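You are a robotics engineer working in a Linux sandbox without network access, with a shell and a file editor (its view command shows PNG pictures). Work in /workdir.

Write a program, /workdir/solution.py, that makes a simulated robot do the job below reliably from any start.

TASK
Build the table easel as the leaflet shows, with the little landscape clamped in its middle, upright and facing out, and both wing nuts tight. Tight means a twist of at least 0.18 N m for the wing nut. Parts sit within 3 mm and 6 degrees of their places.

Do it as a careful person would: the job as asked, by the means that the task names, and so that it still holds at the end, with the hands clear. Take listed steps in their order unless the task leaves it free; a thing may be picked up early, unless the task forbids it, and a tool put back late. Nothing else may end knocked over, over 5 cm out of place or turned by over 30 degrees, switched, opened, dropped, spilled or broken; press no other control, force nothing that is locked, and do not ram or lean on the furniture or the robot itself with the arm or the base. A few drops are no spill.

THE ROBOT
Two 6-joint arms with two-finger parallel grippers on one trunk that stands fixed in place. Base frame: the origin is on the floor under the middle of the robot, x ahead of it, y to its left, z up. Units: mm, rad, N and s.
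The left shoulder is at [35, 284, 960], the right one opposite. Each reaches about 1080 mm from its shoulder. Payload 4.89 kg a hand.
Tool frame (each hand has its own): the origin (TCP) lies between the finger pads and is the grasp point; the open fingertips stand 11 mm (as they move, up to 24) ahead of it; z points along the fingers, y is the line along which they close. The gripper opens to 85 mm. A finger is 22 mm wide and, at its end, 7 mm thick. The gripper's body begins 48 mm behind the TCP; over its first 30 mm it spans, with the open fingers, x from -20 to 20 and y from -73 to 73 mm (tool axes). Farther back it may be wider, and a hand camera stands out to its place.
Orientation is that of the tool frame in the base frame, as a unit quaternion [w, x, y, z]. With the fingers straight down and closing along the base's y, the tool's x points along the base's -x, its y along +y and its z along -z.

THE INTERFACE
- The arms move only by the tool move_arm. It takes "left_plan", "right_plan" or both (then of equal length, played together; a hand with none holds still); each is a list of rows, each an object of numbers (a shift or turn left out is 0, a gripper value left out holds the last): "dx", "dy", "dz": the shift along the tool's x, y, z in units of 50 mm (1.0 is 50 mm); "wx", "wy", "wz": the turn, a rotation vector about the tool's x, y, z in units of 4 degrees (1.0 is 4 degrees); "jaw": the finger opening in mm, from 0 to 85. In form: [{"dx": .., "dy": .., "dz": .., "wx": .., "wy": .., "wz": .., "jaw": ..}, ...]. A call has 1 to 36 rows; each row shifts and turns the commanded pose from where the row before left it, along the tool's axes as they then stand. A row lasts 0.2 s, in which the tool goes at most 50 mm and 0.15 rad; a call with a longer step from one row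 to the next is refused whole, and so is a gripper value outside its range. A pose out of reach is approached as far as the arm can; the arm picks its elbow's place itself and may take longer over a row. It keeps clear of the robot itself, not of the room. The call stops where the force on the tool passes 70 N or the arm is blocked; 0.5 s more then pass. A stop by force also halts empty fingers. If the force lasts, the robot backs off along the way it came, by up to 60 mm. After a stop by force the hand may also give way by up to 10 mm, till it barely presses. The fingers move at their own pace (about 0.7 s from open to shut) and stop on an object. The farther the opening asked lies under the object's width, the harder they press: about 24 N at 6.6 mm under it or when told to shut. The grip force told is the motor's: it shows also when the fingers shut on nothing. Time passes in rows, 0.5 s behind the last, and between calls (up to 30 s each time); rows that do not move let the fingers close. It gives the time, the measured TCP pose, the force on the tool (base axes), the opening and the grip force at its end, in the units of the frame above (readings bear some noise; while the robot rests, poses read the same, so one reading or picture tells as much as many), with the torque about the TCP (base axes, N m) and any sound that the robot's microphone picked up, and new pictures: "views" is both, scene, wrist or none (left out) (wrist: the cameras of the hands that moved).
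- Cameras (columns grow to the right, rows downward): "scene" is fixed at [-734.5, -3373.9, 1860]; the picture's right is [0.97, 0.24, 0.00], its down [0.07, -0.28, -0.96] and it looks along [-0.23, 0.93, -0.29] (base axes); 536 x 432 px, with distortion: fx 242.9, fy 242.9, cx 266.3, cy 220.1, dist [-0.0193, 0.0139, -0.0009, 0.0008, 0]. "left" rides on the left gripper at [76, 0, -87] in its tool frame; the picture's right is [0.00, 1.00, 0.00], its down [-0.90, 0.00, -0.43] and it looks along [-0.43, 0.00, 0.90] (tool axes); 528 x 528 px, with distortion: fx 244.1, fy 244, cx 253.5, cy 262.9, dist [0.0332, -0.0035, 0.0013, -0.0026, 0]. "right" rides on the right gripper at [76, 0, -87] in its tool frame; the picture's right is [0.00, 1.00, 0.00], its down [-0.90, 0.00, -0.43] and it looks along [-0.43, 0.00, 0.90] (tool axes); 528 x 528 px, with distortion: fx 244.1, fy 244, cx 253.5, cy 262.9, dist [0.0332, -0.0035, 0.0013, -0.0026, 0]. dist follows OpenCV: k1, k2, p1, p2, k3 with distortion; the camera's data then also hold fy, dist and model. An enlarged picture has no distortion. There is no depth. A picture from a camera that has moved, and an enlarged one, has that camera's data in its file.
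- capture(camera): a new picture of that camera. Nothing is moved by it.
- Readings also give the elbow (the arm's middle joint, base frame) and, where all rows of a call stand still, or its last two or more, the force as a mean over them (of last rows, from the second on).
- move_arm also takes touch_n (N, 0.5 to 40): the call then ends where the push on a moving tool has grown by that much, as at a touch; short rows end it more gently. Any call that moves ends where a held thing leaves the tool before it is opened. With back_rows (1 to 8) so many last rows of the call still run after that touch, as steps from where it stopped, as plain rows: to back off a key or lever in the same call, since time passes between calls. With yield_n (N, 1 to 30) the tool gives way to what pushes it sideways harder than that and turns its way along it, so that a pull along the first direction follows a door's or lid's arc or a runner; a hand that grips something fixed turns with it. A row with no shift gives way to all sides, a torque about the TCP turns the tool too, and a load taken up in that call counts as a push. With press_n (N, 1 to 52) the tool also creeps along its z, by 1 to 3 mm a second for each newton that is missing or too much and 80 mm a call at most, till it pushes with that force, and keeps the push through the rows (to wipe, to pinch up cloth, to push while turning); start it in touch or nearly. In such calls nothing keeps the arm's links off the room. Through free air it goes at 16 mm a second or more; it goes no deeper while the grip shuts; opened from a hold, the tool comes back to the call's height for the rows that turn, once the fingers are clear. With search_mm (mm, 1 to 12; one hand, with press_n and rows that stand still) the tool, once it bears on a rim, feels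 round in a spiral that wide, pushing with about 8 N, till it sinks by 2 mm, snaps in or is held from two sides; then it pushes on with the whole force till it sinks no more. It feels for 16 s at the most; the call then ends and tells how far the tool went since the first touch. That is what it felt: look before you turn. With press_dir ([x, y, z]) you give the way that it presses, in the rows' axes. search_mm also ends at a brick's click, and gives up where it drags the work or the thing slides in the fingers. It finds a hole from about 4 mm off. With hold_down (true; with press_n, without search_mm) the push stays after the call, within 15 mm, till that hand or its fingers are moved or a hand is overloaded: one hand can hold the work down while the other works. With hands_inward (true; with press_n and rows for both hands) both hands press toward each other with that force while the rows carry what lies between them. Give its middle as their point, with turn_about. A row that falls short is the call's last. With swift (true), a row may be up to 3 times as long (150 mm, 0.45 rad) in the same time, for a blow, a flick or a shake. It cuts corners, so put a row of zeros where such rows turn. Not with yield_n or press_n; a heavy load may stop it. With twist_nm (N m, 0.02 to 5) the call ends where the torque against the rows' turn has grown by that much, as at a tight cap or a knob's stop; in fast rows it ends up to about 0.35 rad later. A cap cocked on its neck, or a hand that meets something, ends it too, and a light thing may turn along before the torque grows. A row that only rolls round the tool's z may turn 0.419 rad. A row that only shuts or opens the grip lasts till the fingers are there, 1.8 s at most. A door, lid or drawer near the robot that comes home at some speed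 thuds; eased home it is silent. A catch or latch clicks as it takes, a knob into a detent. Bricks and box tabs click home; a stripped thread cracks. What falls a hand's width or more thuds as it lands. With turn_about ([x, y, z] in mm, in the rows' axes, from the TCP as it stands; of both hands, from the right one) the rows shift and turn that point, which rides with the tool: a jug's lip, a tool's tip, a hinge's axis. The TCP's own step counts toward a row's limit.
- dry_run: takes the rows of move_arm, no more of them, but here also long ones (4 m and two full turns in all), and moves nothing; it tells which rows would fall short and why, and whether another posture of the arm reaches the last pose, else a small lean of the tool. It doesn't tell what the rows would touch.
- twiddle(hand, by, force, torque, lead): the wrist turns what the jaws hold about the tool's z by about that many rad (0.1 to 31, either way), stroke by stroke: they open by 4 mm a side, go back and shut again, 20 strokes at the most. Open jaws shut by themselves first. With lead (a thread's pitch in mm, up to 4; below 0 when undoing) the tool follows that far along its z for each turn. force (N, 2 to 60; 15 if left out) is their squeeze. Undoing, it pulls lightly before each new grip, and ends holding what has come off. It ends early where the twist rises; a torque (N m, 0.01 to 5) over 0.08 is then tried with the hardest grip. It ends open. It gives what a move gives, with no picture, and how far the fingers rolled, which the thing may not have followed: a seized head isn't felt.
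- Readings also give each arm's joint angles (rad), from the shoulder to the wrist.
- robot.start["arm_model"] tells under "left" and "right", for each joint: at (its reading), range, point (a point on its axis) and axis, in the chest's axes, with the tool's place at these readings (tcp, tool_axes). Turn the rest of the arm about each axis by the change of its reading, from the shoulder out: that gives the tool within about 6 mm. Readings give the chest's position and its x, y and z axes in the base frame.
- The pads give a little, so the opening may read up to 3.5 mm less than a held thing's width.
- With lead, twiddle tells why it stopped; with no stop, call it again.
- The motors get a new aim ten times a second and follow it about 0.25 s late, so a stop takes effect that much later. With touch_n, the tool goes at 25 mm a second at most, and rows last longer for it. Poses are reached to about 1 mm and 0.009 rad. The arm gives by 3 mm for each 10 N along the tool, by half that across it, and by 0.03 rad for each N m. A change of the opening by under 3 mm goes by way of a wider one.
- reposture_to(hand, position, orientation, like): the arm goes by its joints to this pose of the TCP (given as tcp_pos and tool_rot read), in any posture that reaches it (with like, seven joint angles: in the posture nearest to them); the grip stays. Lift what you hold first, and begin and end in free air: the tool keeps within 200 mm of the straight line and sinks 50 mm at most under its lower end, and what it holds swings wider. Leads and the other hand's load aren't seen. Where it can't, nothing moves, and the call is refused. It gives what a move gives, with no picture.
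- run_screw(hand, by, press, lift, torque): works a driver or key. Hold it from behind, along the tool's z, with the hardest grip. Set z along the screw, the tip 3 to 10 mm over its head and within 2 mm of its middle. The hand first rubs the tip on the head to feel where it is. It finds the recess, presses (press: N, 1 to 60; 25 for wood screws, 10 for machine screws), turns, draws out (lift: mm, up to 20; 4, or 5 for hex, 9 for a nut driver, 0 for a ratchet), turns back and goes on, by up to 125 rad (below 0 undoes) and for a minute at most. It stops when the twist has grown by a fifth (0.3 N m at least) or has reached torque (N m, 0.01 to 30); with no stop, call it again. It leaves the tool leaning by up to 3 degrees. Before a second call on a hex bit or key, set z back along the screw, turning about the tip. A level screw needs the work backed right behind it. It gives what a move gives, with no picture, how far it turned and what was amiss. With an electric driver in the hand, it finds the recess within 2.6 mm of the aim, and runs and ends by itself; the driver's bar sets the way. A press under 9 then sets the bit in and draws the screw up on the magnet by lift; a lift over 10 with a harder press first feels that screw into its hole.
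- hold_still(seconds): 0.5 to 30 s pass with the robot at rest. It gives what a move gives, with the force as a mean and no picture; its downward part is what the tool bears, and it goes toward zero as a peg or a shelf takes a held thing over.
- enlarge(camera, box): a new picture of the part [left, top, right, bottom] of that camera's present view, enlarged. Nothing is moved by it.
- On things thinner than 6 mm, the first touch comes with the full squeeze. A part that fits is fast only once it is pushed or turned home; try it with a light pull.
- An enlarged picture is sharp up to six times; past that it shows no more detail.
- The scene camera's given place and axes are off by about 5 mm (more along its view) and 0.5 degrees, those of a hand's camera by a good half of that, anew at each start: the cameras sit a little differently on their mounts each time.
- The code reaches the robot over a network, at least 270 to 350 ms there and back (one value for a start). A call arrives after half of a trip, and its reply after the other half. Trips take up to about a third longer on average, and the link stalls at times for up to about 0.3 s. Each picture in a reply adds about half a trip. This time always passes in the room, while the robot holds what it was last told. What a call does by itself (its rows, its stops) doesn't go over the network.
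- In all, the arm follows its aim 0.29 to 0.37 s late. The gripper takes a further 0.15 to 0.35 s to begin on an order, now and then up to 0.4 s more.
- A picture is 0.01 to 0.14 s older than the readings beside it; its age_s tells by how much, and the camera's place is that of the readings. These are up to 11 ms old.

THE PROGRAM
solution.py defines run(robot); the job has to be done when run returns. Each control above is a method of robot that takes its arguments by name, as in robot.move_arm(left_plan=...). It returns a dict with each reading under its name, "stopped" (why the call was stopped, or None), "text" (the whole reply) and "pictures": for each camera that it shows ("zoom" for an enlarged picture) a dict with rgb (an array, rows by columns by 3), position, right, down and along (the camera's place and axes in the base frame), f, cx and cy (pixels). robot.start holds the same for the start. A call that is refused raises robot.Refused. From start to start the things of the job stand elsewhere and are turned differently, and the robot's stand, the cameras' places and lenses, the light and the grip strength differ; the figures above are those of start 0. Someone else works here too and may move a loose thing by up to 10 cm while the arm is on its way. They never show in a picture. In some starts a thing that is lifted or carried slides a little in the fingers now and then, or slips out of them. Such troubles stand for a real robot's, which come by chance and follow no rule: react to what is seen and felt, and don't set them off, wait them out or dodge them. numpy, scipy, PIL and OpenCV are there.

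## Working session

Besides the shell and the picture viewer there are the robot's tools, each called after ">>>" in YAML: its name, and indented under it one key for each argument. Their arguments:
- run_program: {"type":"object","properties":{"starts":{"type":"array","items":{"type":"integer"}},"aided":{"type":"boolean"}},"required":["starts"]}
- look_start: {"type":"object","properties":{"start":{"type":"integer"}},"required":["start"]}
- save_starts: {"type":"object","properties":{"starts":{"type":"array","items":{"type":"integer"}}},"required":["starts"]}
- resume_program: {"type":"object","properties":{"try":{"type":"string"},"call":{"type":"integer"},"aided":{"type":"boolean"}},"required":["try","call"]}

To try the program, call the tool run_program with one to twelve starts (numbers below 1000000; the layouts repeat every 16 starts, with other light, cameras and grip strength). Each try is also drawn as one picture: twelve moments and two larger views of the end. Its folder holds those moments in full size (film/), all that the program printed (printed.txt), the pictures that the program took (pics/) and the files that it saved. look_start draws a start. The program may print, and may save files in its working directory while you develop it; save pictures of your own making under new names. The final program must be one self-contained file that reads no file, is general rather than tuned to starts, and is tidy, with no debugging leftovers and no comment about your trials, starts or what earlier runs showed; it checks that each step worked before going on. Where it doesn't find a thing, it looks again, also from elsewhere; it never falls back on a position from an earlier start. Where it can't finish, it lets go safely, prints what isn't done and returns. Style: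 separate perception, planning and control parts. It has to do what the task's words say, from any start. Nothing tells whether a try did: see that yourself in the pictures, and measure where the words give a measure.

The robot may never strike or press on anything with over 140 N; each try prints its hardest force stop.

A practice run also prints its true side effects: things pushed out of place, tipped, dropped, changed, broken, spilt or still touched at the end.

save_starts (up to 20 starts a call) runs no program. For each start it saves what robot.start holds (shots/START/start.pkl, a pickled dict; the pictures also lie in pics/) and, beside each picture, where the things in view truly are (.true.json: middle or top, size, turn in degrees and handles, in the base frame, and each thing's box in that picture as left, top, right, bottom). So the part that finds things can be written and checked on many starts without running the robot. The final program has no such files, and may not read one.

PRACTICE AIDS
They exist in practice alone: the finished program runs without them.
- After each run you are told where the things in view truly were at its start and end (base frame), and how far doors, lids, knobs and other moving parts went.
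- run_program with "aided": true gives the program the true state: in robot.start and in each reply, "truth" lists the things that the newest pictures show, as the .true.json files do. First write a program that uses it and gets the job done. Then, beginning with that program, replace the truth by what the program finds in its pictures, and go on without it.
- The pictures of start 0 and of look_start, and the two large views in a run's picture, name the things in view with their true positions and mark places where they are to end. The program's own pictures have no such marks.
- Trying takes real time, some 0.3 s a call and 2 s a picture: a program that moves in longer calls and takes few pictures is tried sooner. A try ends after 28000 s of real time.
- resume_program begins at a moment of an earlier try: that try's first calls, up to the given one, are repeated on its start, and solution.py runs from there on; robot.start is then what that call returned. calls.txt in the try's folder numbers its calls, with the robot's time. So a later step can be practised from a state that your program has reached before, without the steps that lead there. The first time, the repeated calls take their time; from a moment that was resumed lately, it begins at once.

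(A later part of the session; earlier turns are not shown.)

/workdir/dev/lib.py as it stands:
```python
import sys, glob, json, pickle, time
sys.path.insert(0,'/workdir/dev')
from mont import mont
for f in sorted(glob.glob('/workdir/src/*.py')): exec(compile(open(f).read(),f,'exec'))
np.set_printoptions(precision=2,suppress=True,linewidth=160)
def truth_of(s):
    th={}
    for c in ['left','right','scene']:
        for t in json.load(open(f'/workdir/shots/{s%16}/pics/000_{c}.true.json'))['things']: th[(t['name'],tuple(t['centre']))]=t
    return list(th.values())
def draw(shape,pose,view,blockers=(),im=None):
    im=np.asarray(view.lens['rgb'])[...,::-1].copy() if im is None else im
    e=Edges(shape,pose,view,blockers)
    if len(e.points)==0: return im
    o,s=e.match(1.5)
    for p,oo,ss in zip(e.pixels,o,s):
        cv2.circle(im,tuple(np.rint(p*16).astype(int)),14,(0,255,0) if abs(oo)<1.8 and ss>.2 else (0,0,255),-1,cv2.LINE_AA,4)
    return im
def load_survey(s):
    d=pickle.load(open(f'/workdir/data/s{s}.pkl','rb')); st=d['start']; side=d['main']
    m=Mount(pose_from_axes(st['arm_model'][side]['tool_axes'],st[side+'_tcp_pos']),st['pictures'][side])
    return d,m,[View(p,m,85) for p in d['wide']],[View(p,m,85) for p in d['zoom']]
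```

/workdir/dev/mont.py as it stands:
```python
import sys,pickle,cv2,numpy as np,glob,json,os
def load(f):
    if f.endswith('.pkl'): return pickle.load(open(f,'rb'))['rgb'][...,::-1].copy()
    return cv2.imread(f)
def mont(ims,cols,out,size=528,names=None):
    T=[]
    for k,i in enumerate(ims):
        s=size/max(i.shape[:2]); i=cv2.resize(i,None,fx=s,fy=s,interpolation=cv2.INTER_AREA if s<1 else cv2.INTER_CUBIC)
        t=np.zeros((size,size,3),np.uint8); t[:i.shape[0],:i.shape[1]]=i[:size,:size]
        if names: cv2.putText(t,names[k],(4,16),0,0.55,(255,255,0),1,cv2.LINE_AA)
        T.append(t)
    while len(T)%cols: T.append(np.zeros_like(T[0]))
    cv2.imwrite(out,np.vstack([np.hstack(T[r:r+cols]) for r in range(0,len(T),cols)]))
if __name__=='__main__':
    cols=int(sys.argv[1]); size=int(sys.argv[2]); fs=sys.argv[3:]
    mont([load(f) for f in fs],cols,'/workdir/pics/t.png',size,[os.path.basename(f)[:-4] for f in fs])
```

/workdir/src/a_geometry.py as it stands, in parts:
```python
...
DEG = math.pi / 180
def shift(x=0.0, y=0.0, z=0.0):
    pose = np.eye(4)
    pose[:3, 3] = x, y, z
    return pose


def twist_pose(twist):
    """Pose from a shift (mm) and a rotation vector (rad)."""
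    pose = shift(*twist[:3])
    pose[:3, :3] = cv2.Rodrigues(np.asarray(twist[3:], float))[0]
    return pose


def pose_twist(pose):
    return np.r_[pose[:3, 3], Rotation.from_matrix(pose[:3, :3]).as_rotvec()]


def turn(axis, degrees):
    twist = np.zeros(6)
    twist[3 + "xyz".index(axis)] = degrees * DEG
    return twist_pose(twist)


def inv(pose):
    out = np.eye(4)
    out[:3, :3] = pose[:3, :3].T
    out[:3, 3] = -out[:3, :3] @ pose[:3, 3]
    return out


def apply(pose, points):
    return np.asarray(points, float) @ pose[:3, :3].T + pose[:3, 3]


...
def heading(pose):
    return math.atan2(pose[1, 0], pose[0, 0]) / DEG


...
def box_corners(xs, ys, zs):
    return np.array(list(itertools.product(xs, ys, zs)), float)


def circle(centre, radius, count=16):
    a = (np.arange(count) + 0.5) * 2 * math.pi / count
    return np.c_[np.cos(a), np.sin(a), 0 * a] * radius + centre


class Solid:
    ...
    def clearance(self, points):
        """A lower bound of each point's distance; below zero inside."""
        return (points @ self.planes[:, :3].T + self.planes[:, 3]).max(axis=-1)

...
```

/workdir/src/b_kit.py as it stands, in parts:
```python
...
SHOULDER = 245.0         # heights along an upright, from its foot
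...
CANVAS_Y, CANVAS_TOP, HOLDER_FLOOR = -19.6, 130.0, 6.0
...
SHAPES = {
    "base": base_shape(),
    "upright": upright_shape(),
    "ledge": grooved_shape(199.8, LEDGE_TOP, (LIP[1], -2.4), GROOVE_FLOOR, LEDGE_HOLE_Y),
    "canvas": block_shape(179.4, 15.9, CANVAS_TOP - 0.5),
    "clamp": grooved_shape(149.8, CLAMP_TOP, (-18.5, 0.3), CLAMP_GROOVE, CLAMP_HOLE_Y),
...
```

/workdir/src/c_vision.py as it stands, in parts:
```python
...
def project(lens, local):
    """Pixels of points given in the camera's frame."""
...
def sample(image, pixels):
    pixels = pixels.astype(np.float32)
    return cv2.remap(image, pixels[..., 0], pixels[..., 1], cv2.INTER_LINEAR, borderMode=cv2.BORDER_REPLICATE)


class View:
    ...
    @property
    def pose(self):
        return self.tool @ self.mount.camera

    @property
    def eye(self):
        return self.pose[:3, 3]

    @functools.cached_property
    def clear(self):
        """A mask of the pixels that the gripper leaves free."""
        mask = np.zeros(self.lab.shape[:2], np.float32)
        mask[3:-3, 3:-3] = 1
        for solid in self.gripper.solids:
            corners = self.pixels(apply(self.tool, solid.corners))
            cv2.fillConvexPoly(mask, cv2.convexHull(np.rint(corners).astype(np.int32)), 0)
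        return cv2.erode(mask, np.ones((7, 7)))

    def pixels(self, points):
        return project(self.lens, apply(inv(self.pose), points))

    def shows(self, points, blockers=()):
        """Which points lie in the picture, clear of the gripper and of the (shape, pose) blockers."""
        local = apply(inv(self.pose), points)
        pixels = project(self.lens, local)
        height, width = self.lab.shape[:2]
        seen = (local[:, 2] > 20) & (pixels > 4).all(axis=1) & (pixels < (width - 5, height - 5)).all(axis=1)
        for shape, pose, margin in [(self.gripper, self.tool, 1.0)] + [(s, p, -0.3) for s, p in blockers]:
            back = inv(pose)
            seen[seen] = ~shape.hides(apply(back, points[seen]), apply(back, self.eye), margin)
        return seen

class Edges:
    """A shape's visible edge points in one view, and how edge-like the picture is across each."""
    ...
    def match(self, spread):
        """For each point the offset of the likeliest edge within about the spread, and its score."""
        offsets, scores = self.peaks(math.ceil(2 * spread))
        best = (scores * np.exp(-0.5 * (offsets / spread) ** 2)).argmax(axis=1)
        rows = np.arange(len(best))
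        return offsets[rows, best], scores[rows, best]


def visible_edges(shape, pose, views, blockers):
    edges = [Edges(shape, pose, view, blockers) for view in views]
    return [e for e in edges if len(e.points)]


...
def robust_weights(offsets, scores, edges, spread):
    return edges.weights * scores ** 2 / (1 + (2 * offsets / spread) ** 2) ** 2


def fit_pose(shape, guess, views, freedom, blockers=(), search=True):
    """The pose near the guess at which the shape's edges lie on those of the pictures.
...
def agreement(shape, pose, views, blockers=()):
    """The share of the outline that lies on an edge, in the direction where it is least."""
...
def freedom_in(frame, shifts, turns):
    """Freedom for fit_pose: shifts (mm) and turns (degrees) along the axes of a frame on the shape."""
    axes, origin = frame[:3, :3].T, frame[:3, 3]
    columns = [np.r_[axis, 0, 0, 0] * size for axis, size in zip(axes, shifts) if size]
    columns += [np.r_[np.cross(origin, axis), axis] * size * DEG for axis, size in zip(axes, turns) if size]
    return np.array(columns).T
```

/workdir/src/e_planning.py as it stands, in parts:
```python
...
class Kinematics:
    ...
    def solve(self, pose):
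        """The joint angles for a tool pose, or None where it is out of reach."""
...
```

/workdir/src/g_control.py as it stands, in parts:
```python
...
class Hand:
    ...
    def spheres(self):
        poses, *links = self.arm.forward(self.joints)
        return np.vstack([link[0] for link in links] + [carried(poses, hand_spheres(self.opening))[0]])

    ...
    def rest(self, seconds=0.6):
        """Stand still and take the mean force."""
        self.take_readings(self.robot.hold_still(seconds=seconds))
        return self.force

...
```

View /workdir/pics/t.png

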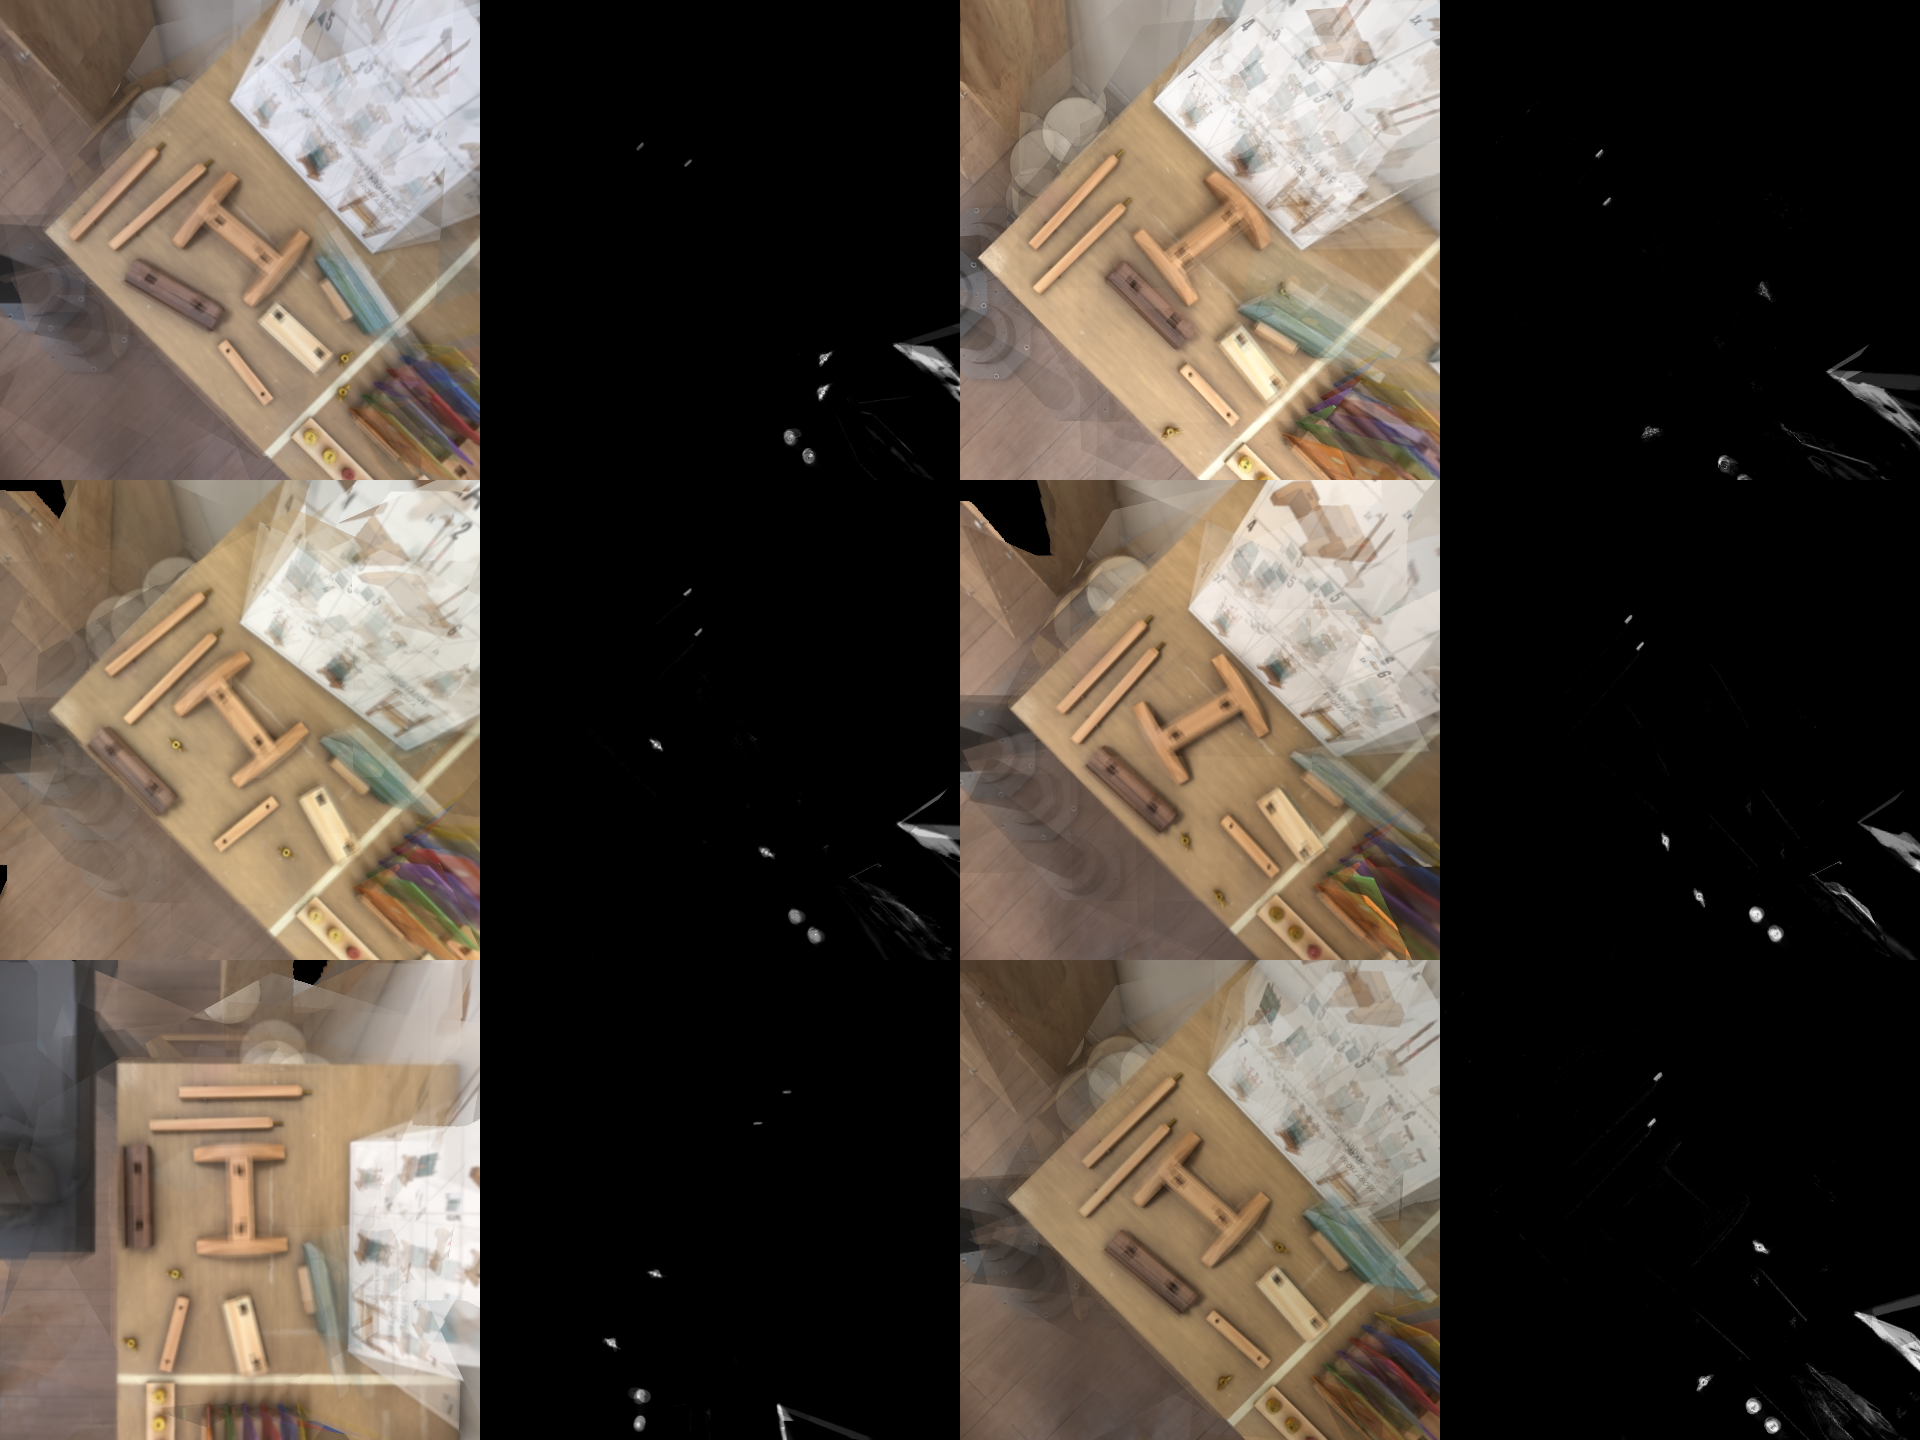

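```bash
cd /workdir && cat > src/d_detect.py <<'EOF'


# ======================================================================================
# Perception, part 2: finding things on the table, and calibrating a camera on them.
# ======================================================================================

def ramp(value, low, high):
    return np.clip((value - low) / (high - low), 0, 1)


def channels(view):
    return cv2.split(np.float32(view.lens["rgb"]) + 8)


def brassy(view):
    red, green, blue = channels(view)
    return ramp(blue / green, 0.6, 0.4) * ramp(green / red, 0.62, 0.7) * ramp(green / red, 1.05, 1.0)


def papery(view):
    red, green, blue = channels(view)
    return ramp(blue / red, 0.72, 0.85) * ramp(green, 70, 110)


def painted(view):
    """The blues and greens of the landscape, which neither wood nor bare canvas has."""
    red, green, _ = channels(view)
    return ramp(green / red, 1.05, 1.2)


def vivid(view):
    """Colours that no wood has."""
    red, green, blue = channels(view)
    pale = np.minimum(np.minimum(red, green), blue) / np.maximum(np.maximum(red, green), blue)
    return np.maximum(ramp(pale, 0.42, 0.32), ramp(np.maximum(green / red, blue / green), 1.12, 1.22))


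class Ground:
    """A square grid over the table, onto which pictures are laid at a chosen height."""

    def __init__(self, centre, radius, cell=2.5):
        self.cell = cell
        steps = np.arange(-radius, radius, cell)
        self.xy = np.stack(np.meshgrid(steps, steps), axis=-1) + centre[:2]

    def level(self, z):
        return np.dstack([self.xy, np.full(self.xy.shape[:2], z)])

    def laid(self, view, z, image):
        """An image of the view as it falls on the level z, and how well each cell is seen."""
        local = apply(inv(view.pose), self.level(z))
        pixels = project(view.lens, local)
        steepness = np.maximum(view.eye[2] - z, 0) / np.linalg.norm(local, axis=2)
        return sample(image, pixels), sample(view.clear, pixels) * (local[..., 2] > 20) * steepness ** 3

    def fused(self, views, z, images, blockers=()):
        """The mean of the views' images on a level, leaving out what the blockers hide."""
        total, weights = 0.0, 0.03
        for view, image in zip(views, images):
            values, weight = self.laid(view, z, image)
            weight = weight * (1 - self.laid(view, z, view.covered(blockers))[0])
            total, weights = total + weight * values, weights + weight
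        return np.float32(total / weights)

    def edge_field(self, views, z):
        """How edge-like the views find each cell on a level: a complex number at twice the edge's angle."""
        total, weights = 0.0, 0.1
        for view in views:
            lab, weight = self.laid(view, z, view.lab)
            slope = cv2.Sobel(lab, cv2.CV_32F, 1, 0, scale=1 / 8) + 1j * cv2.Sobel(lab, cv2.CV_32F, 0, 1, scale=1 / 8)
            field = -(slope ** 2).sum(axis=2)
            total, weights = total + weight * field / (np.abs(field) + 9.0), weights + weight
        return ndimage.gaussian_filter(np.complex64(total / weights), 0.6)

    def mean_under(self, image, offsets, yaw):
        """For each cell, the image's mean over these offsets (mm) from it, turned by the yaw."""
        cells = np.rint(apply(turn("z", yaw), offsets)[:, :2] / self.cell).astype(int)
        pad, size = np.abs(cells).max(), len(image)
        padded, total = np.pad(image, pad), np.zeros_like(image)
        for column, row in cells + pad:
            total += padded[row:row + size, column:column + size]
        return total / len(cells)

    def best_places(self, score_at, yaws, z, count):
        """The poses at the highest local maxima of a score over cells and yaws."""
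        best, best_yaw = np.zeros(self.xy.shape[:2], np.float32), np.zeros(self.xy.shape[:2])
        for yaw in yaws:
            score = score_at(yaw)
            best_yaw[score > best] = yaw
            best = np.maximum(best, score)
        tops = np.argwhere((best >= ndimage.maximum_filter(best, round(60 / self.cell))) & (best > 0))
        tops = [tuple(top) for top in tops[np.argsort(-best[tuple(tops.T)])[:count]]]
        return [shift(*self.xy[top], z) @ turn("z", best_yaw[top]) for top in tops]


def table_height(views, centre):
    """The level on which two views agree best."""
    ground = Ground(centre, 350, 3.0)
    levels = np.arange(450.0, min(view.eye[2] for view in views) - 200, 4.0)
    scores = []
    for z in levels:
        (a, seen_a), (b, seen_b) = (ground.laid(view, z, view.lab) for view in views)
        a, b = (np.tanh((lab - cv2.GaussianBlur(lab, (0, 0), 2.0)) / 1.5) for lab in (a, b))
        both = cv2.erode(np.float32(np.minimum(seen_a, seen_b) > 0.2), np.ones((9, 9)))[..., None]
        scores.append((a * b * both).sum() / math.sqrt((a * a * both).sum() * (b * b * both).sum() + 1e5))
    return levels[np.argmax(scores)]


def outline_places(shape, rest, views, ground, table, count):
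    """Places on the table where the top edges of a shape, resting so, lie on edges of the views."""
    points, tangents = apply(rest, shape.points), shape.tangents @ rest[:3, :3].T
    top = points[:, 2].max()
    sides = []
    for axis in (0, 1):
        edge = points[(points[:, 2] > top - 3.0) & (np.abs(tangents[:, axis]) > 0.9)]
        edge = np.vstack([edge, edge * (-1, -1, 1)])
        edge = edge[np.unique(np.rint(edge[:, :2] / np.roll((7.0, 2.0), axis)), axis=0, return_index=True)[1]]
        sides += [(1 - 2 * axis, edge[side * edge[:, 1 - axis] > 0]) for side in (-1, 1)]
    field = ground.edge_field(views, table + top)

    def score_at(yaw):
        along = np.float32((field * np.complex64(np.exp(-2j * yaw * DEG))).real)
        return math.prod(ground.mean_under(np.maximum(sign * along, 0), edge, yaw) + 0.02 for sign, edge in sides)

    return ground.best_places(score_at, np.arange(0, 180, 2.5), table, count)


def patch_places(image, inside, outsides, yaws, ground, table, count):
    """Places on the table where an image is high on the inside points and low on each group outside."""
    def score_at(yaw):
        around = [ground.mean_under(image, points, yaw) for points in outsides]
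        return ground.mean_under(image, inside, yaw) - np.max(around, axis=0) - 0.05

    return ground.best_places(score_at, yaws, table, count)


def nut_places(views, ground, table, count, blockers):
    image = ground.fused(views, table + 9, map(brassy, views), blockers)
    inside = np.vstack([circle((0, 0, 0), 5, 8), box_corners((-15, -12, -9, 9, 12, 15), (0,), (0,))])
    outsides = [box_corners((-8, -4, 0, 4, 8), (-11.5, 11.5), (0,)), circle((0, 0, 0), 28, 12)]
    return patch_places(image, inside, outsides, range(0, 180, 15), ground, table, count)


def leaflet_places(views, ground, table, count):
    image = ground.fused(views, table, map(papery, views))
    along = np.linspace(-200, 200, 21)
    outsides = [box_corners(along, (-106,), (0,))]
    outsides += [box_corners((side * 222, side * 240), (-90, -80), (0,)) for side in (-1, 1)]
    return patch_places(image, box_corners(along, (-88,), (0,)), outsides, range(0, 360, 3), ground, table, count)


def vivid_hull(views, ground, table):
    """Points well over the table that show in vivid colours in all views: other people's things."""
    images = [cv2.dilate(cv2.blur(vivid(view), (3, 3)), np.ones((3, 3))) for view in views]
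    hull = []
    for z in table + np.arange(35, 150, 12):
        laid = [ground.laid(view, z, image) for view, image in zip(views, images)]
        seen = sum(np.int32(weight > 0.03) for _, weight in laid)
        plain = sum(np.int32((weight > 0.03) & (value < 0.4)) for value, weight in laid)
        hull.append(ground.level(z)[(seen >= 2) & (plain <= seen // 5)])
    return np.vstack(hull)


def calibrate(mount, shape, pose, views, freedom, blockers=()):
    """Correct a camera's mount so that all its views show the shape at one pose. Returns that pose."""
    spread = np.r_[np.full(3, 4.0), np.full(3, 0.3 * DEG)]
    loose = freedom_in(np.eye(4), (5, 5, 5), (0.4, 0.4, 0.8))
    seen_at = [fit_pose(shape, pose, [view], loose, blockers) for view in views]
    size = 6 + freedom.shape[1]
    for reach in (2.0, 3.0, 2.5, 2.0, 1.5):
        matrix, vector = np.eye(size), np.r_[-pose_twist(mount.correction) / spread, np.zeros(size - 6)]
        for view, own in zip(views, seen_at):
            for edges in visible_edges(shape, own, [view], blockers):
                offsets, scores = edges.match(reach)
                found = edges.pixels + offsets[:, None] * edges.normals
                misses = ((found - view.pixels(apply(pose, edges.points))) * edges.normals).sum(axis=1)
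                local = inv(view.pose) @ pose
                pull = edges.pull @ local[:3, :3].T
                slopes = np.c_[-np.c_[pull, np.cross(apply(local, edges.points), pull)] * spread,
                               edges.slopes @ freedom]
                weighted = slopes.T * robust_weights(offsets, scores, edges, reach) * 0.05
                matrix, vector = matrix + weighted @ slopes, vector + weighted @ misses
        step = np.linalg.solve(matrix, vector)
        mount.correction = mount.correction @ twist_pose(step[:6] * spread)
        pose = pose @ twist_pose(freedom @ step[6:])
        seen_at = [pose] * len(views)
    return pose
EOF
python3 - <<'EOF'
p='/workdir/src/c_vision.py'; s=open(p).read()
old=s[s.index('    @functools.cached_property'):s.index('    def pixels(self, points):')]
s=s.replace(old,'''    @functools.cached_property
    def clear(self):
        """A mask of the pixels that the gripper leaves free."""
        mask = np.pad(1 - self.covered([(self.gripper, self.tool)])[1:-1, 1:-1], 1)
        return cv2.erode(mask, np.ones((7, 7)))

    def covered(self, blockers):
        """A mask of the pixels that show these (shape, pose) pairs."""
        mask = np.zeros(self.lab.shape[:2], np.float32)
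        for shape, pose in blockers:
            for solid in shape.solids:
                corners = np.clip(self.pixels(apply(pose, solid.corners)), -2e4, 2e4)
                cv2.fillConvexPoly(mask, cv2.convexHull(np.rint(corners).astype(np.int32)), 1)
        return mask

''')
open(p,'w').write(s)
EOF
cat > dev/d2.py <<'EOF'
exec(open('/workdir/dev/lib.py').read())
cal=pickle.load(open('/workdir/data/cal.pkl','rb'))
NAMES={'base':'easel base','upright':'easel upright','ledge':'dark easel ledge','canvas':'little landscape','clamp':'pale easel clamp','rail':'head rail','nut':'wing nut','leaflet':'leaflet'}
REST={k:np.eye(4) for k in NAMES}; REST['upright']=shift(0,122.5,7)@turn('x',90); REST['canvas']=shift(z=6)
ims=[]
for s in map(int,sys.argv[1:]):
    d,m,w,z=load_survey(s); m.correction=cal[s][0]; base=cal[s][1]
    g=Ground(base[:3,3],520); tr=truth_of(s)
    print(s,'table',[table_height([w[i],w[j]],base[:3,3]) for i,j in ((0,1),(1,2),(2,3))],end=' ')
    for k in ('upright','canvas','nut','leaflet'):
        t0=time.time()
        if k=='nut': c=nut_places(w,g,720,4,[(SHAPES['canvas'],can@REST['canvas'])])
        elif k=='leaflet': c=leaflet_places(w,Ground(base[:3,3],520,4),720,3)
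        else: c=outline_places(SHAPES[k],REST[k],w,g,720,3)
        if k=='canvas': can=c[0]
        T=np.array([t['centre'][:2] for t in tr if t['name']==NAMES[k]]+[[1e4,0]])
        print(k,np.array([np.linalg.norm(T-p[:2,3],axis=1).min() for p in c]).round(0),round(time.time()-t0,1),end=' ')
    print()
    G=Ground(base[:3,3],520,6.); H=vivid_hull(w,G,720)
    rgb=np.dstack([g.fused(w,728,[np.float32(v.lens['rgb'][...,c]) for v in w]) for c in (2,1,0)]).astype(np.uint8).copy()
    for p in H: cv2.circle(rgb,tuple(np.int32((p[:2]-g.xy[0,0])/g.cell)),1,(int((p[2]-720)*1.7),)*3,-1)
    ims.append(rgb[::-1])
mont(ims,4,'/workdir/pics/t.png',416)
EOF
python3 dev/d2.py 0 1 2 3 4 5 6 7 8 9 11 13
```

```text
0 table [np.float64(726.0), np.float64(750.0), np.float64(734.0)] upright [ 14.  12. 370.] 1.5 canvas [  2. 191. 182.] 1.4 nut [  1. 152. 285.   2.] 0.7 leaflet [  4. 452. 249.] 0.9 
1 table [np.float64(726.0), np.float64(722.0), np.float64(734.0)] upright [ 12.  12. 630.] 1.5 canvas [  2.  48. 228.] 1.2 nut [351.   2. 483.   1.] 0.6 leaflet [  5. 211. 246.] 0.6 
2 table [np.float64(734.0), np.float64(730.0), np.float64(726.0)] upright [ 12.  12. 262.] 1.3 canvas [  2. 296. 236.] 1.2 nut [130.   1. 216.   3.] 0.5 leaflet [9281. 9936. 9238.] 0.5 
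3 table [np.float64(742.0), np.float64(730.0), np.float64(726.0)] upright [ 13.  11. 147.] 1.3 canvas [  1. 187. 282.] 1.2 nut [279. 298.   4.   6.] 0.6 leaflet [9254. 9047. 9156.] 0.6 
4 table [np.float64(726.0), np.float64(722.0), np.float64(762.0)] upright [ 13.  13. 141.] 1.3 canvas [  1. 273. 202.] 1.1 nut [244.   7. 322. 426.] 0.6 leaflet [  7. 338. 342.] 0.6 
5 table [np.float64(746.0), np.float64(722.0), np.float64(734.0)] upright [ 12.  13. 167.] 2.1 canvas [  2.  87. 257.] 1.8 nut [322.   3. 189. 273.] 0.9 leaflet [  4. 225. 221.] 0.7 
6 table [np.float64(726.0), np.float64(722.0), np.float64(738.0)] upright [ 12.  11. 156.] 1.5 canvas [  2. 323. 208.] 1.3 nut [231.   2.   5. 300.] 0.7 leaflet [9094. 9271. 8888.] 0.7 
7 table [np.float64(730.0), np.float64(734.0), np.float64(726.0)] upright [ 13.  12. 404.] 1.5 canvas [  3. 180. 100.] 1.3 nut [288.   4.   1. 188.] 0.8 leaflet [9090. 9327. 8892.] 0.8 
8 table [np.float64(726.0), np.float64(730.0), np.float64(734.0)] upright [ 12.  12. 449.] 1.8 canvas [  2. 258. 304.] 1.6 nut [322.   4.   2. 365.] 0.7 leaflet [9241. 9982. 9224.] 0.8 
9 table [np.float64(642.0), np.float64(722.0), np.float64(758.0)] upright [ 12.  12. 173.] 1.4 canvas [  1.  85. 285.] 1.1 nut [379.   1.   1. 342.] 0.5 leaflet [315.   6. 317.] 0.5 
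11 table [np.float64(746.0), np.float64(730.0), np.float64(734.0)] upright [ 12.  11. 474.] 1.1 canvas [  0. 287. 341.] 1.0 nut [364.   3. 399.   3.] 0.5 leaflet [9256. 9132. 9277.] 0.5 
13 table [np.float64(746.0), np.float64(734.0), np.float64(722.0)] upright [ 11.  12. 460.] 1.2 canvas [  2.  83. 327.] 1.0 nut [463. 364.   0.   1.] 0.6 leaflet [  5. 274. 261.] 0.5 
```

View /workdir/pics/t.png

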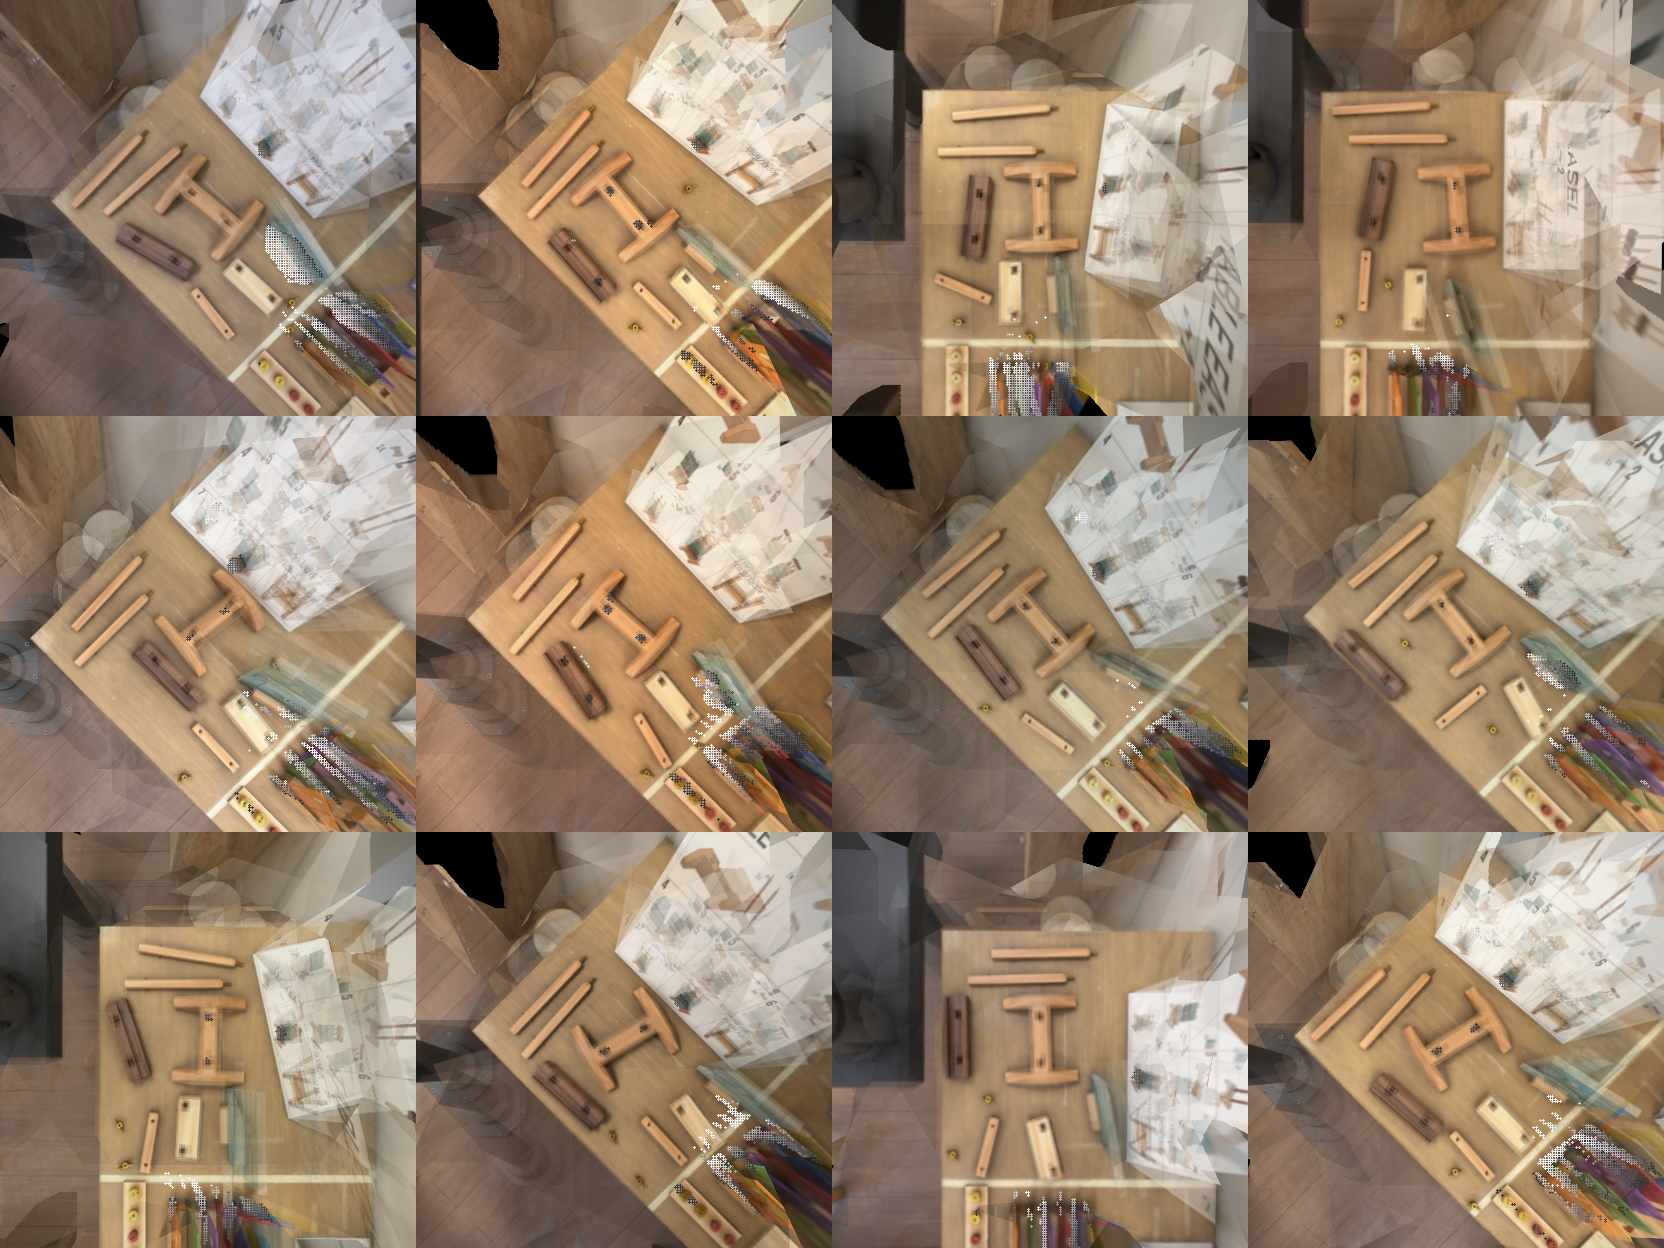

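```bash
cd /workdir && python3 - <<'EOF'
p='/workdir/src/d_detect.py'; s=open(p).read()
old=s[s.index('def vivid_hull'):s.index('def calibrate')]
s=s.replace(old,'''def vivid_patches(views, ground, table, blockers):
    """Points of the table that large things of vivid colours stand on or hide: other people's things."""
    image = ground.fused(views, table + 15, map(vivid, views), blockers)
    mask = np.uint8(cv2.blur(image, (3, 3)) > 0.45)
    labels, _ = ndimage.label(cv2.dilate(mask, np.ones((3, 3))))
    areas = np.bincount(labels.ravel()) * ground.cell ** 2
    return ground.xy[(mask > 0) & (areas[labels] > 4000)]


def colour_share(test, shape, pose, points, views, blockers):
    """How much of a colour the views show at these points of a shape, or None if they are hidden."""
    values = []
    for view in views:
        spots = apply(pose, points)
        spots = spots[view.shows(spots, blockers)]
        if len(spots):
            values.append(sample(test(view), view.pixels(spots)[None])[0])
    return np.concatenate(values).mean() if values else None


''')
s=s.replace("box_corners((-8, -4, 0, 4, 8), (-11.5, 11.5), (0,))","box_corners((-4, 0, 4), (-10.5, 10.5), (0,))")
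open(p,'w').write(s)

p='/workdir/src/b_kit.py'; s=open(p).read()
s+='''
# How each thing may rest on the table, about a point under its middle.
RESTS = {kind: [np.eye(4)] for kind in SHAPES}
RESTS["upright"] = [shift(0, SHOULDER / 2, 7) @ turn("x", 90)]
RESTS["canvas"] = [shift(z=HOLDER_FLOOR)]
ONE_SIDED = ("upright", "ledge", "canvas", "clamp")
'''
open(p,'w').write(s)
EOF
cat > src/d_scene.py <<'EOF'


# ======================================================================================
# Perception, part 3: what is known of the things on the table.
# ======================================================================================

class Thing:
    """A part or other thing; its pose is None while it is lost or in a hand."""

    def __init__(self, kind):
        self.kind, self.shape = kind, SHAPES[kind]
        self.pose = None
        self.seat = None

    @property
    def corners(self):
        return apply(self.pose, self.shape.corners)

    @property
    def middle(self):
        return (self.corners.min(axis=0) + self.corners.max(axis=0)) / 2


def upright_frame(shape, pose):
    """In the shape's frame: a frame under its middle with the axes of the robot's base."""
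    corners = apply(pose, shape.corners)
    return inv(pose) @ shift(*corners.mean(axis=0)[:2], corners[:, 2].min())


def sliding(shape, pose, distance, angle, height=0.0):
    """The freedom of a thing that may have slid and turned on the table."""
    return freedom_in(upright_frame(shape, pose), (distance, distance, height), (0, 0, angle))


def best_views(shape, pose, views, blockers, count):
    """The views that show most of a shape, largest."""
    def worth(view):
        edges = Edges(shape, pose, view, blockers)
        return np.linalg.norm(edges.pull, axis=1).sum()
    return sorted(views, key=worth, reverse=True)[:count]


class Scene:
    """The table, the things on it, and the room that they leave."""

    CLUTTER_HEIGHT = 115.0
    MARKS = {"upright": (brassy, box_corners((0,), (0,), (250, 254, 258, 262))),
             "nut": (brassy, np.vstack([circle((0, 0, 10.8), 5.5, 6), box_corners((-13, 13), (0,), (12, 15))])),
             "canvas": (painted, box_corners((-60, -20, 20, 60), (-8.2,), (40, 70, 100)))}

    def __init__(self, headroom):
        self.headroom = headroom
        self.table = None
        self.clutter = None
        kinds = "base canvas holder leaflet ledge clamp rail upright upright nut nut".split()
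        self.things = [Thing(kind) for kind in kinds]
        self.base, self.canvas, self.holder, self.leaflet = self.things[:4]

    def of_kind(self, kind):
        return [thing for thing in self.things if thing.kind == kind]

    def placed(self, but=()):
        return [thing for thing in self.things if thing.pose is not None and thing not in but]

    def easel(self):
        return [self.base] + [thing for thing in self.things if thing.seat is not None]

    def blockers(self, *but):
        return [(thing.shape, thing.pose) for thing in self.placed(but)]

    def gaps(self, spheres, ignore=()):
        """Each sphere's clearance. Until the table is surveyed, all under the headroom counts as taken."""
        points = spheres[..., :3].reshape(-1, 3)
        gaps = points[:, 2] - (self.table if self.clutter is not None else self.headroom)
        for thing in self.placed(ignore):
            local = apply(inv(thing.pose), points)
            near = np.linalg.norm(points - thing.middle, axis=1) < 420
            for solid in thing.shape.solids:
                gaps[near] = np.minimum(gaps[near], solid.clearance(local[near]))
            if thing is self.leaflet:
                gaps = np.minimum(gaps, 110 - local[:, 1])
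        if self.clutter is not None:
            above = points[:, 2] - self.table - self.CLUTTER_HEIGHT
            low = above < 90
            beside = self.clutter.query(points[low, :2], distance_upper_bound=150)[0]
            gaps[low] = np.minimum(gaps[low], np.hypot(np.maximum(above[low], 0), np.minimum(beside, 150)) - 3)
        return gaps.reshape(spheres.shape[:-1]) - spheres[..., 3]

    def map_clutter(self, views):
        ground = Ground(self.base.middle, 640, 4.0)
        patches = vivid_patches(views, ground, self.table, self.blockers())
        self.clutter = cKDTree(np.vstack([patches, ground.xy[0, 0] - 1e4]))

    def is_taken(self, thing, pose):
        """Whether the thing, at this pose, would lie in another."""
        points = apply(pose, thing.shape.points[::5] * 0.8 + thing.shape.corners.mean(axis=0) * 0.2)
        inside = np.zeros(len(points), bool)
        for other in self.placed([thing, self.holder]):
            for solid in other.shape.solids:
                inside |= solid.clearance(apply(inv(other.pose), points)) < 2.0
        return inside.mean() > 0.12

    def likeness(self, thing, pose, views):
        """How well the views bear out the thing at a pose, from 0 to 1."""
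        blockers = self.blockers(thing)
        score = agreement(thing.shape, pose, views, blockers)
        if thing.kind in self.MARKS:
            test, points = self.MARKS[thing.kind]
            own = [(thing.shape, pose)] if thing is self.canvas else []
            share = colour_share(test, thing.shape, pose, points, views, blockers + own)
            score *= 0.8 if share is None else 0.5 + 0.5 * ramp(share, 0.03, 0.25)
        return score

    def candidates(self, thing, views, centre, radius):
        """Poses on the table at which the views may show a thing, as (likeness, pose), best first."""
        ground = Ground(centre, radius, 4.0 if thing is self.leaflet else 2.5)
        blockers, found = self.blockers(thing), []
        for rest in RESTS[thing.kind]:
            if thing is self.leaflet:
                places = leaflet_places(views, ground, self.table, 3)
            elif thing.kind == "nut":
                places = nut_places(views, ground, self.table, 6, blockers)
            else:
                places = outline_places(thing.shape, rest, views, ground, self.table, 3)
            for place, flip in itertools.product(places, (0, 180) if thing.kind in ONE_SIDED else (0,)):
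                pose = place @ turn("z", flip) @ rest
                if self.is_taken(thing, pose):
                    continue
                near = best_views(thing.shape, pose, views, blockers, 4)
                freedom = sliding(thing.shape, pose, 5 if thing is self.leaflet else 3, 8 if thing.kind == "nut" else 1.5)
                pose = fit_pose(thing.shape, pose, near, freedom, blockers)
                found.append((self.likeness(thing, pose, near), pose))
        return sorted(found, key=lambda pair: -pair[0])
EOF
cat > dev/d4.py <<'EOF'
exec(open('/workdir/dev/lib.py').read())
cal=pickle.load(open('/workdir/data/cal.pkl','rb'))
NAMES={'base':'easel base','upright':'easel upright','ledge':'dark easel ledge','canvas':'little landscape','clamp':'pale easel clamp','rail':'head rail','nut':'wing nut','leaflet':'leaflet'}
ims=[]
for s in map(int,sys.argv[1:]):
    d,m,w,z=load_survey(s); m.correction=cal[s][0]; base=cal[s][1]; tr=truth_of(s)
    sc=Scene(1000); sc.table=base[2,3]; sc.base.pose=base; t0=time.time(); print(s,end=' ')
    for th in sc.things[1:]:
        if th.kind=='holder': th.pose=sc.canvas.pose@shift(z=-6); continue
        c=sc.candidates(th,w,base[:3,3],520)
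        T=[t for t in tr if t['name']==NAMES[th.kind]]
        def err(p):
            th.pose=p
            if not T: return '?'
            mid=apply(p,(th.shape.corners.min(0)+th.shape.corners.max(0))/2)
            t=min(T,key=lambda t:np.linalg.norm(t['centre'][:2]-mid[:2])); dd=np.linalg.norm(t['centre'][:2]-mid[:2])
            return 'X' if dd>15 else '%.0f/%.0f'%(dd,(heading(p)-t['yaw']+90)%360-90)
        print(th.kind[:3],' '.join('%.2f:%s'%(a,err(p)) for a,p in c[:3 if th.kind=='nut' else 2]),end=' | ')
        th.pose=c[0][1] if c else None
    sc.map_clutter(w); print(round(time.time()-t0))
    g=Ground(base[:3,3],560)
    rgb=np.dstack([g.fused(w,728,[np.float32(v.lens['rgb'][...,c]) for v in w]) for c in (2,1,0)]).astype(np.uint8).copy()
    for p in sc.clutter.data: cv2.circle(rgb,tuple(np.int32((p[:2]-g.xy[0,0])/g.cell)),0,(255,255,255),-1)
    for th in sc.placed():
        for p in apply(th.pose,th.shape.points): cv2.circle(rgb,tuple(np.int32((p[:2]-g.xy[0,0])/g.cell)),0,(255,0,0),-1)
    ims.append(rgb[::-1])
mont(ims,4,'/workdir/pics/t%s.png'%sys.argv[1],448)
EOF
export OMP_NUM_THREADS=1; python3 dev/d4.py 0 1 2 3 4 5 6 > /tmp/a.txt & python3 dev/d4.py 7 8 9 10 11 12 13 > /tmp/b.txt; wait; cat /tmp/a.txt /tmp/b.txt
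```

```text
0 can 0.90:1/-0 0.72:1/180 | lea 0.62:1/0 0.49:X | led 0.94:1/-0 0.56:1/180 | cla 0.86:1/0 0.60:1/180 | rai 0.93:1/180 0.45:X | upr 0.77:2/180 0.73:1/180 | upr 0.73:1/180 0.33:X | nut 0.79:2/-1 0.76:2/2 0.44:X | nut 0.76:2/2 0.44:X 0.39:X | 27
1 can 0.81:2/0 0.45:X | lea 0.55:3/-0 0.04:X | led 0.95:1/-0 0.64:1/180 | cla 0.93:1/0 0.73:1/180 | rai 0.92:1/180 0.45:X | upr 0.83:1/180 0.78:1/180 | upr 0.78:1/180 0.33:X | nut 0.85:0/-1 0.84:1/-2 0.51:X | nut 0.84:1/-2 0.51:X 0.44:X | 25
2 can 0.90:0/-0 0.45:0/180 | lea 0.55:? 0.19:? | led 0.53:7/180 0.50:X | cla 0.87:1/-0 0.61:1/180 | rai 0.85:1/-1 0.47:X | upr 0.73:1/180 0.72:1/180 | upr 0.72:1/180 0.31:X | nut 0.71:0/-2 0.69:1/176 0.45:X | nut 0.69:1/176 0.45:X 0.41:X | 22
3 can 0.86:1/-0 0.43:1/180 | lea 0.58:? 0.21:? | led 0.91:0/0 0.52:0/180 | cla 0.96:0/0 0.70:0/180 | rai 0.82:0/-0 0.58:X | upr 0.71:1/180 0.69:1/180 | upr 0.69:1/180 0.33:X | nut 0.77:1/-1 0.71:2/0 0.36:X | nut 0.71:2/0 0.36:X 0.36:X | 23
4 can 0.88:2/0 0.70:2/180 | lea 0.56:2/-0 0.41:X | led 0.96:3/-0 0.62:3/180 | cla 0.87:3/-1 0.61:2/179 | rai 0.91:2/180 0.50:X | upr 0.81:2/180 0.76:2/180 | upr 0.76:2/180 0.33:X | nut 0.79:3/-0 0.74:2/-1 0.32:X | nut 0.74:2/-1 0.32:X 0.22:X | 28
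5 can 0.89:0/0 0.71:0/180 | lea 0.61:4/0 0.20:X | led 0.74:1/0 0.51:2/179 | cla 0.96:1/-0 0.71:1/180 | rai 0.80:1/180 0.46:X | upr 0.81:1/180 0.76:2/180 | upr 0.76:2/180 0.34:X | nut 0.73:1/179 0.71:1/179 0.38:X | nut 0.71:1/179 0.38:X 0.37:X | 27
6 can 0.84:2/-0 0.42:2/180 | lea 0.57:? 0.02:? | led 0.95:1/-0 0.63:1/180 | cla 0.90:1/-0 0.70:1/179 | rai 0.96:1/0 0.47:X | upr 0.77:0/180 0.76:1/180 | upr 0.76:1/180 0.35:X | nut 0.80:1/179 0.79:2/180 0.23:X | nut 0.79:2/180 0.41:X 0.23:X | 26
7 can 0.82:1/0 0.66:1/180 | lea 0.65:? 0.10:? | led 0.87:1/-0 0.52:2/180 | cla 0.92:1/0 0.71:0/180 | rai 0.81:0/180 0.52:X | upr 0.77:1/180 0.70:1/180 | upr 0.70:1/180 0.29:X | nut 0.81:1/180 0.81:1/178 0.42:X | nut 0.81:1/178 0.42:X 0.40:X | 25
8 can 0.90:0/0 0.45:0/180 | lea 0.50:? 0.22:? | led 0.90:1/-0 0.56:1/180 | cla 0.91:0/-0 0.63:0/179 | rai 0.95:0/179 0.51:X | upr 0.74:0/180 0.73:0/180 | upr 0.73:0/180 0.31:X | nut 0.85:1/0 0.81:1/2 0.49:X | nut 0.81:1/2 0.49:X 0.45:X | 24
9 can 0.87:1/1 0.70:1/181 | lea 0.57:1/0 0.14:X | led 0.87:1/-0 0.50:2/180 | cla 0.87:1/0 0.65:1/180 | rai 0.88:1/180 0.40:X | upr 0.79:1/180 0.71:1/180 | upr 0.71:1/180 0.33:X | nut 0.76:2/-1 0.74:1/180 0.47:X | nut 0.74:1/180 0.47:X 0.39:X | 22
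10 can 0.80:0/0 0.43:0/180 | lea 0.49:3/-0 0.04:X | led 0.89:2/-0 0.53:X | cla 0.84:0/-0 0.58:X | rai 0.87:2/180 0.59:X | upr 0.80:1/180 0.79:2/180 | upr 0.79:2/180 0.34:X | nut 0.83:1/179 0.78:2/1 0.44:X | nut 0.78:2/1 0.44:X 0.43:X | 26
11 can 0.89:0/-0 0.44:0/180 | lea 0.60:? 0.31:? | led 0.82:1/-1 0.49:1/180 | cla 0.86:0/-0 0.61:1/180 | rai 0.90:1/180 0.49:X | upr 0.73:0/180 0.67:1/180 | upr 0.67:1/180 0.25:X | nut 0.77:1/0 0.77:1/2 0.43:X | nut 0.77:1/2 0.43:X 0.40:X | 27
12 can 0.84:1/-0 0.67:1/180 | lea 0.43:X 0.12:X | led 0.92:0/0 0.52:4/183 | cla 0.95:0/-1 0.64:0/179 | rai 0.92:1/180 0.46:X | upr 0.79:0/180 0.78:0/180 | upr 0.78:0/180 0.32:X | nut 0.77:1/182 0.74:1/180 0.30:X | nut 0.74:1/180 0.39:X 0.30:X | 27
13 can 0.85:1/0 0.43:1/180 | lea 0.61:3/-0 0.07:X | led 0.89:1/0 0.55:1/180 | cla 0.88:0/0 0.68:0/180 | rai 0.95:1/180 0.59:X | upr 0.79:1/180 0.78:1/180 | upr 0.78:1/180 0.34:X | nut 0.86:1/180 0.78:1/176 0.40:X | nut 0.78:1/176 0.40:X 0.32:X | 28
```

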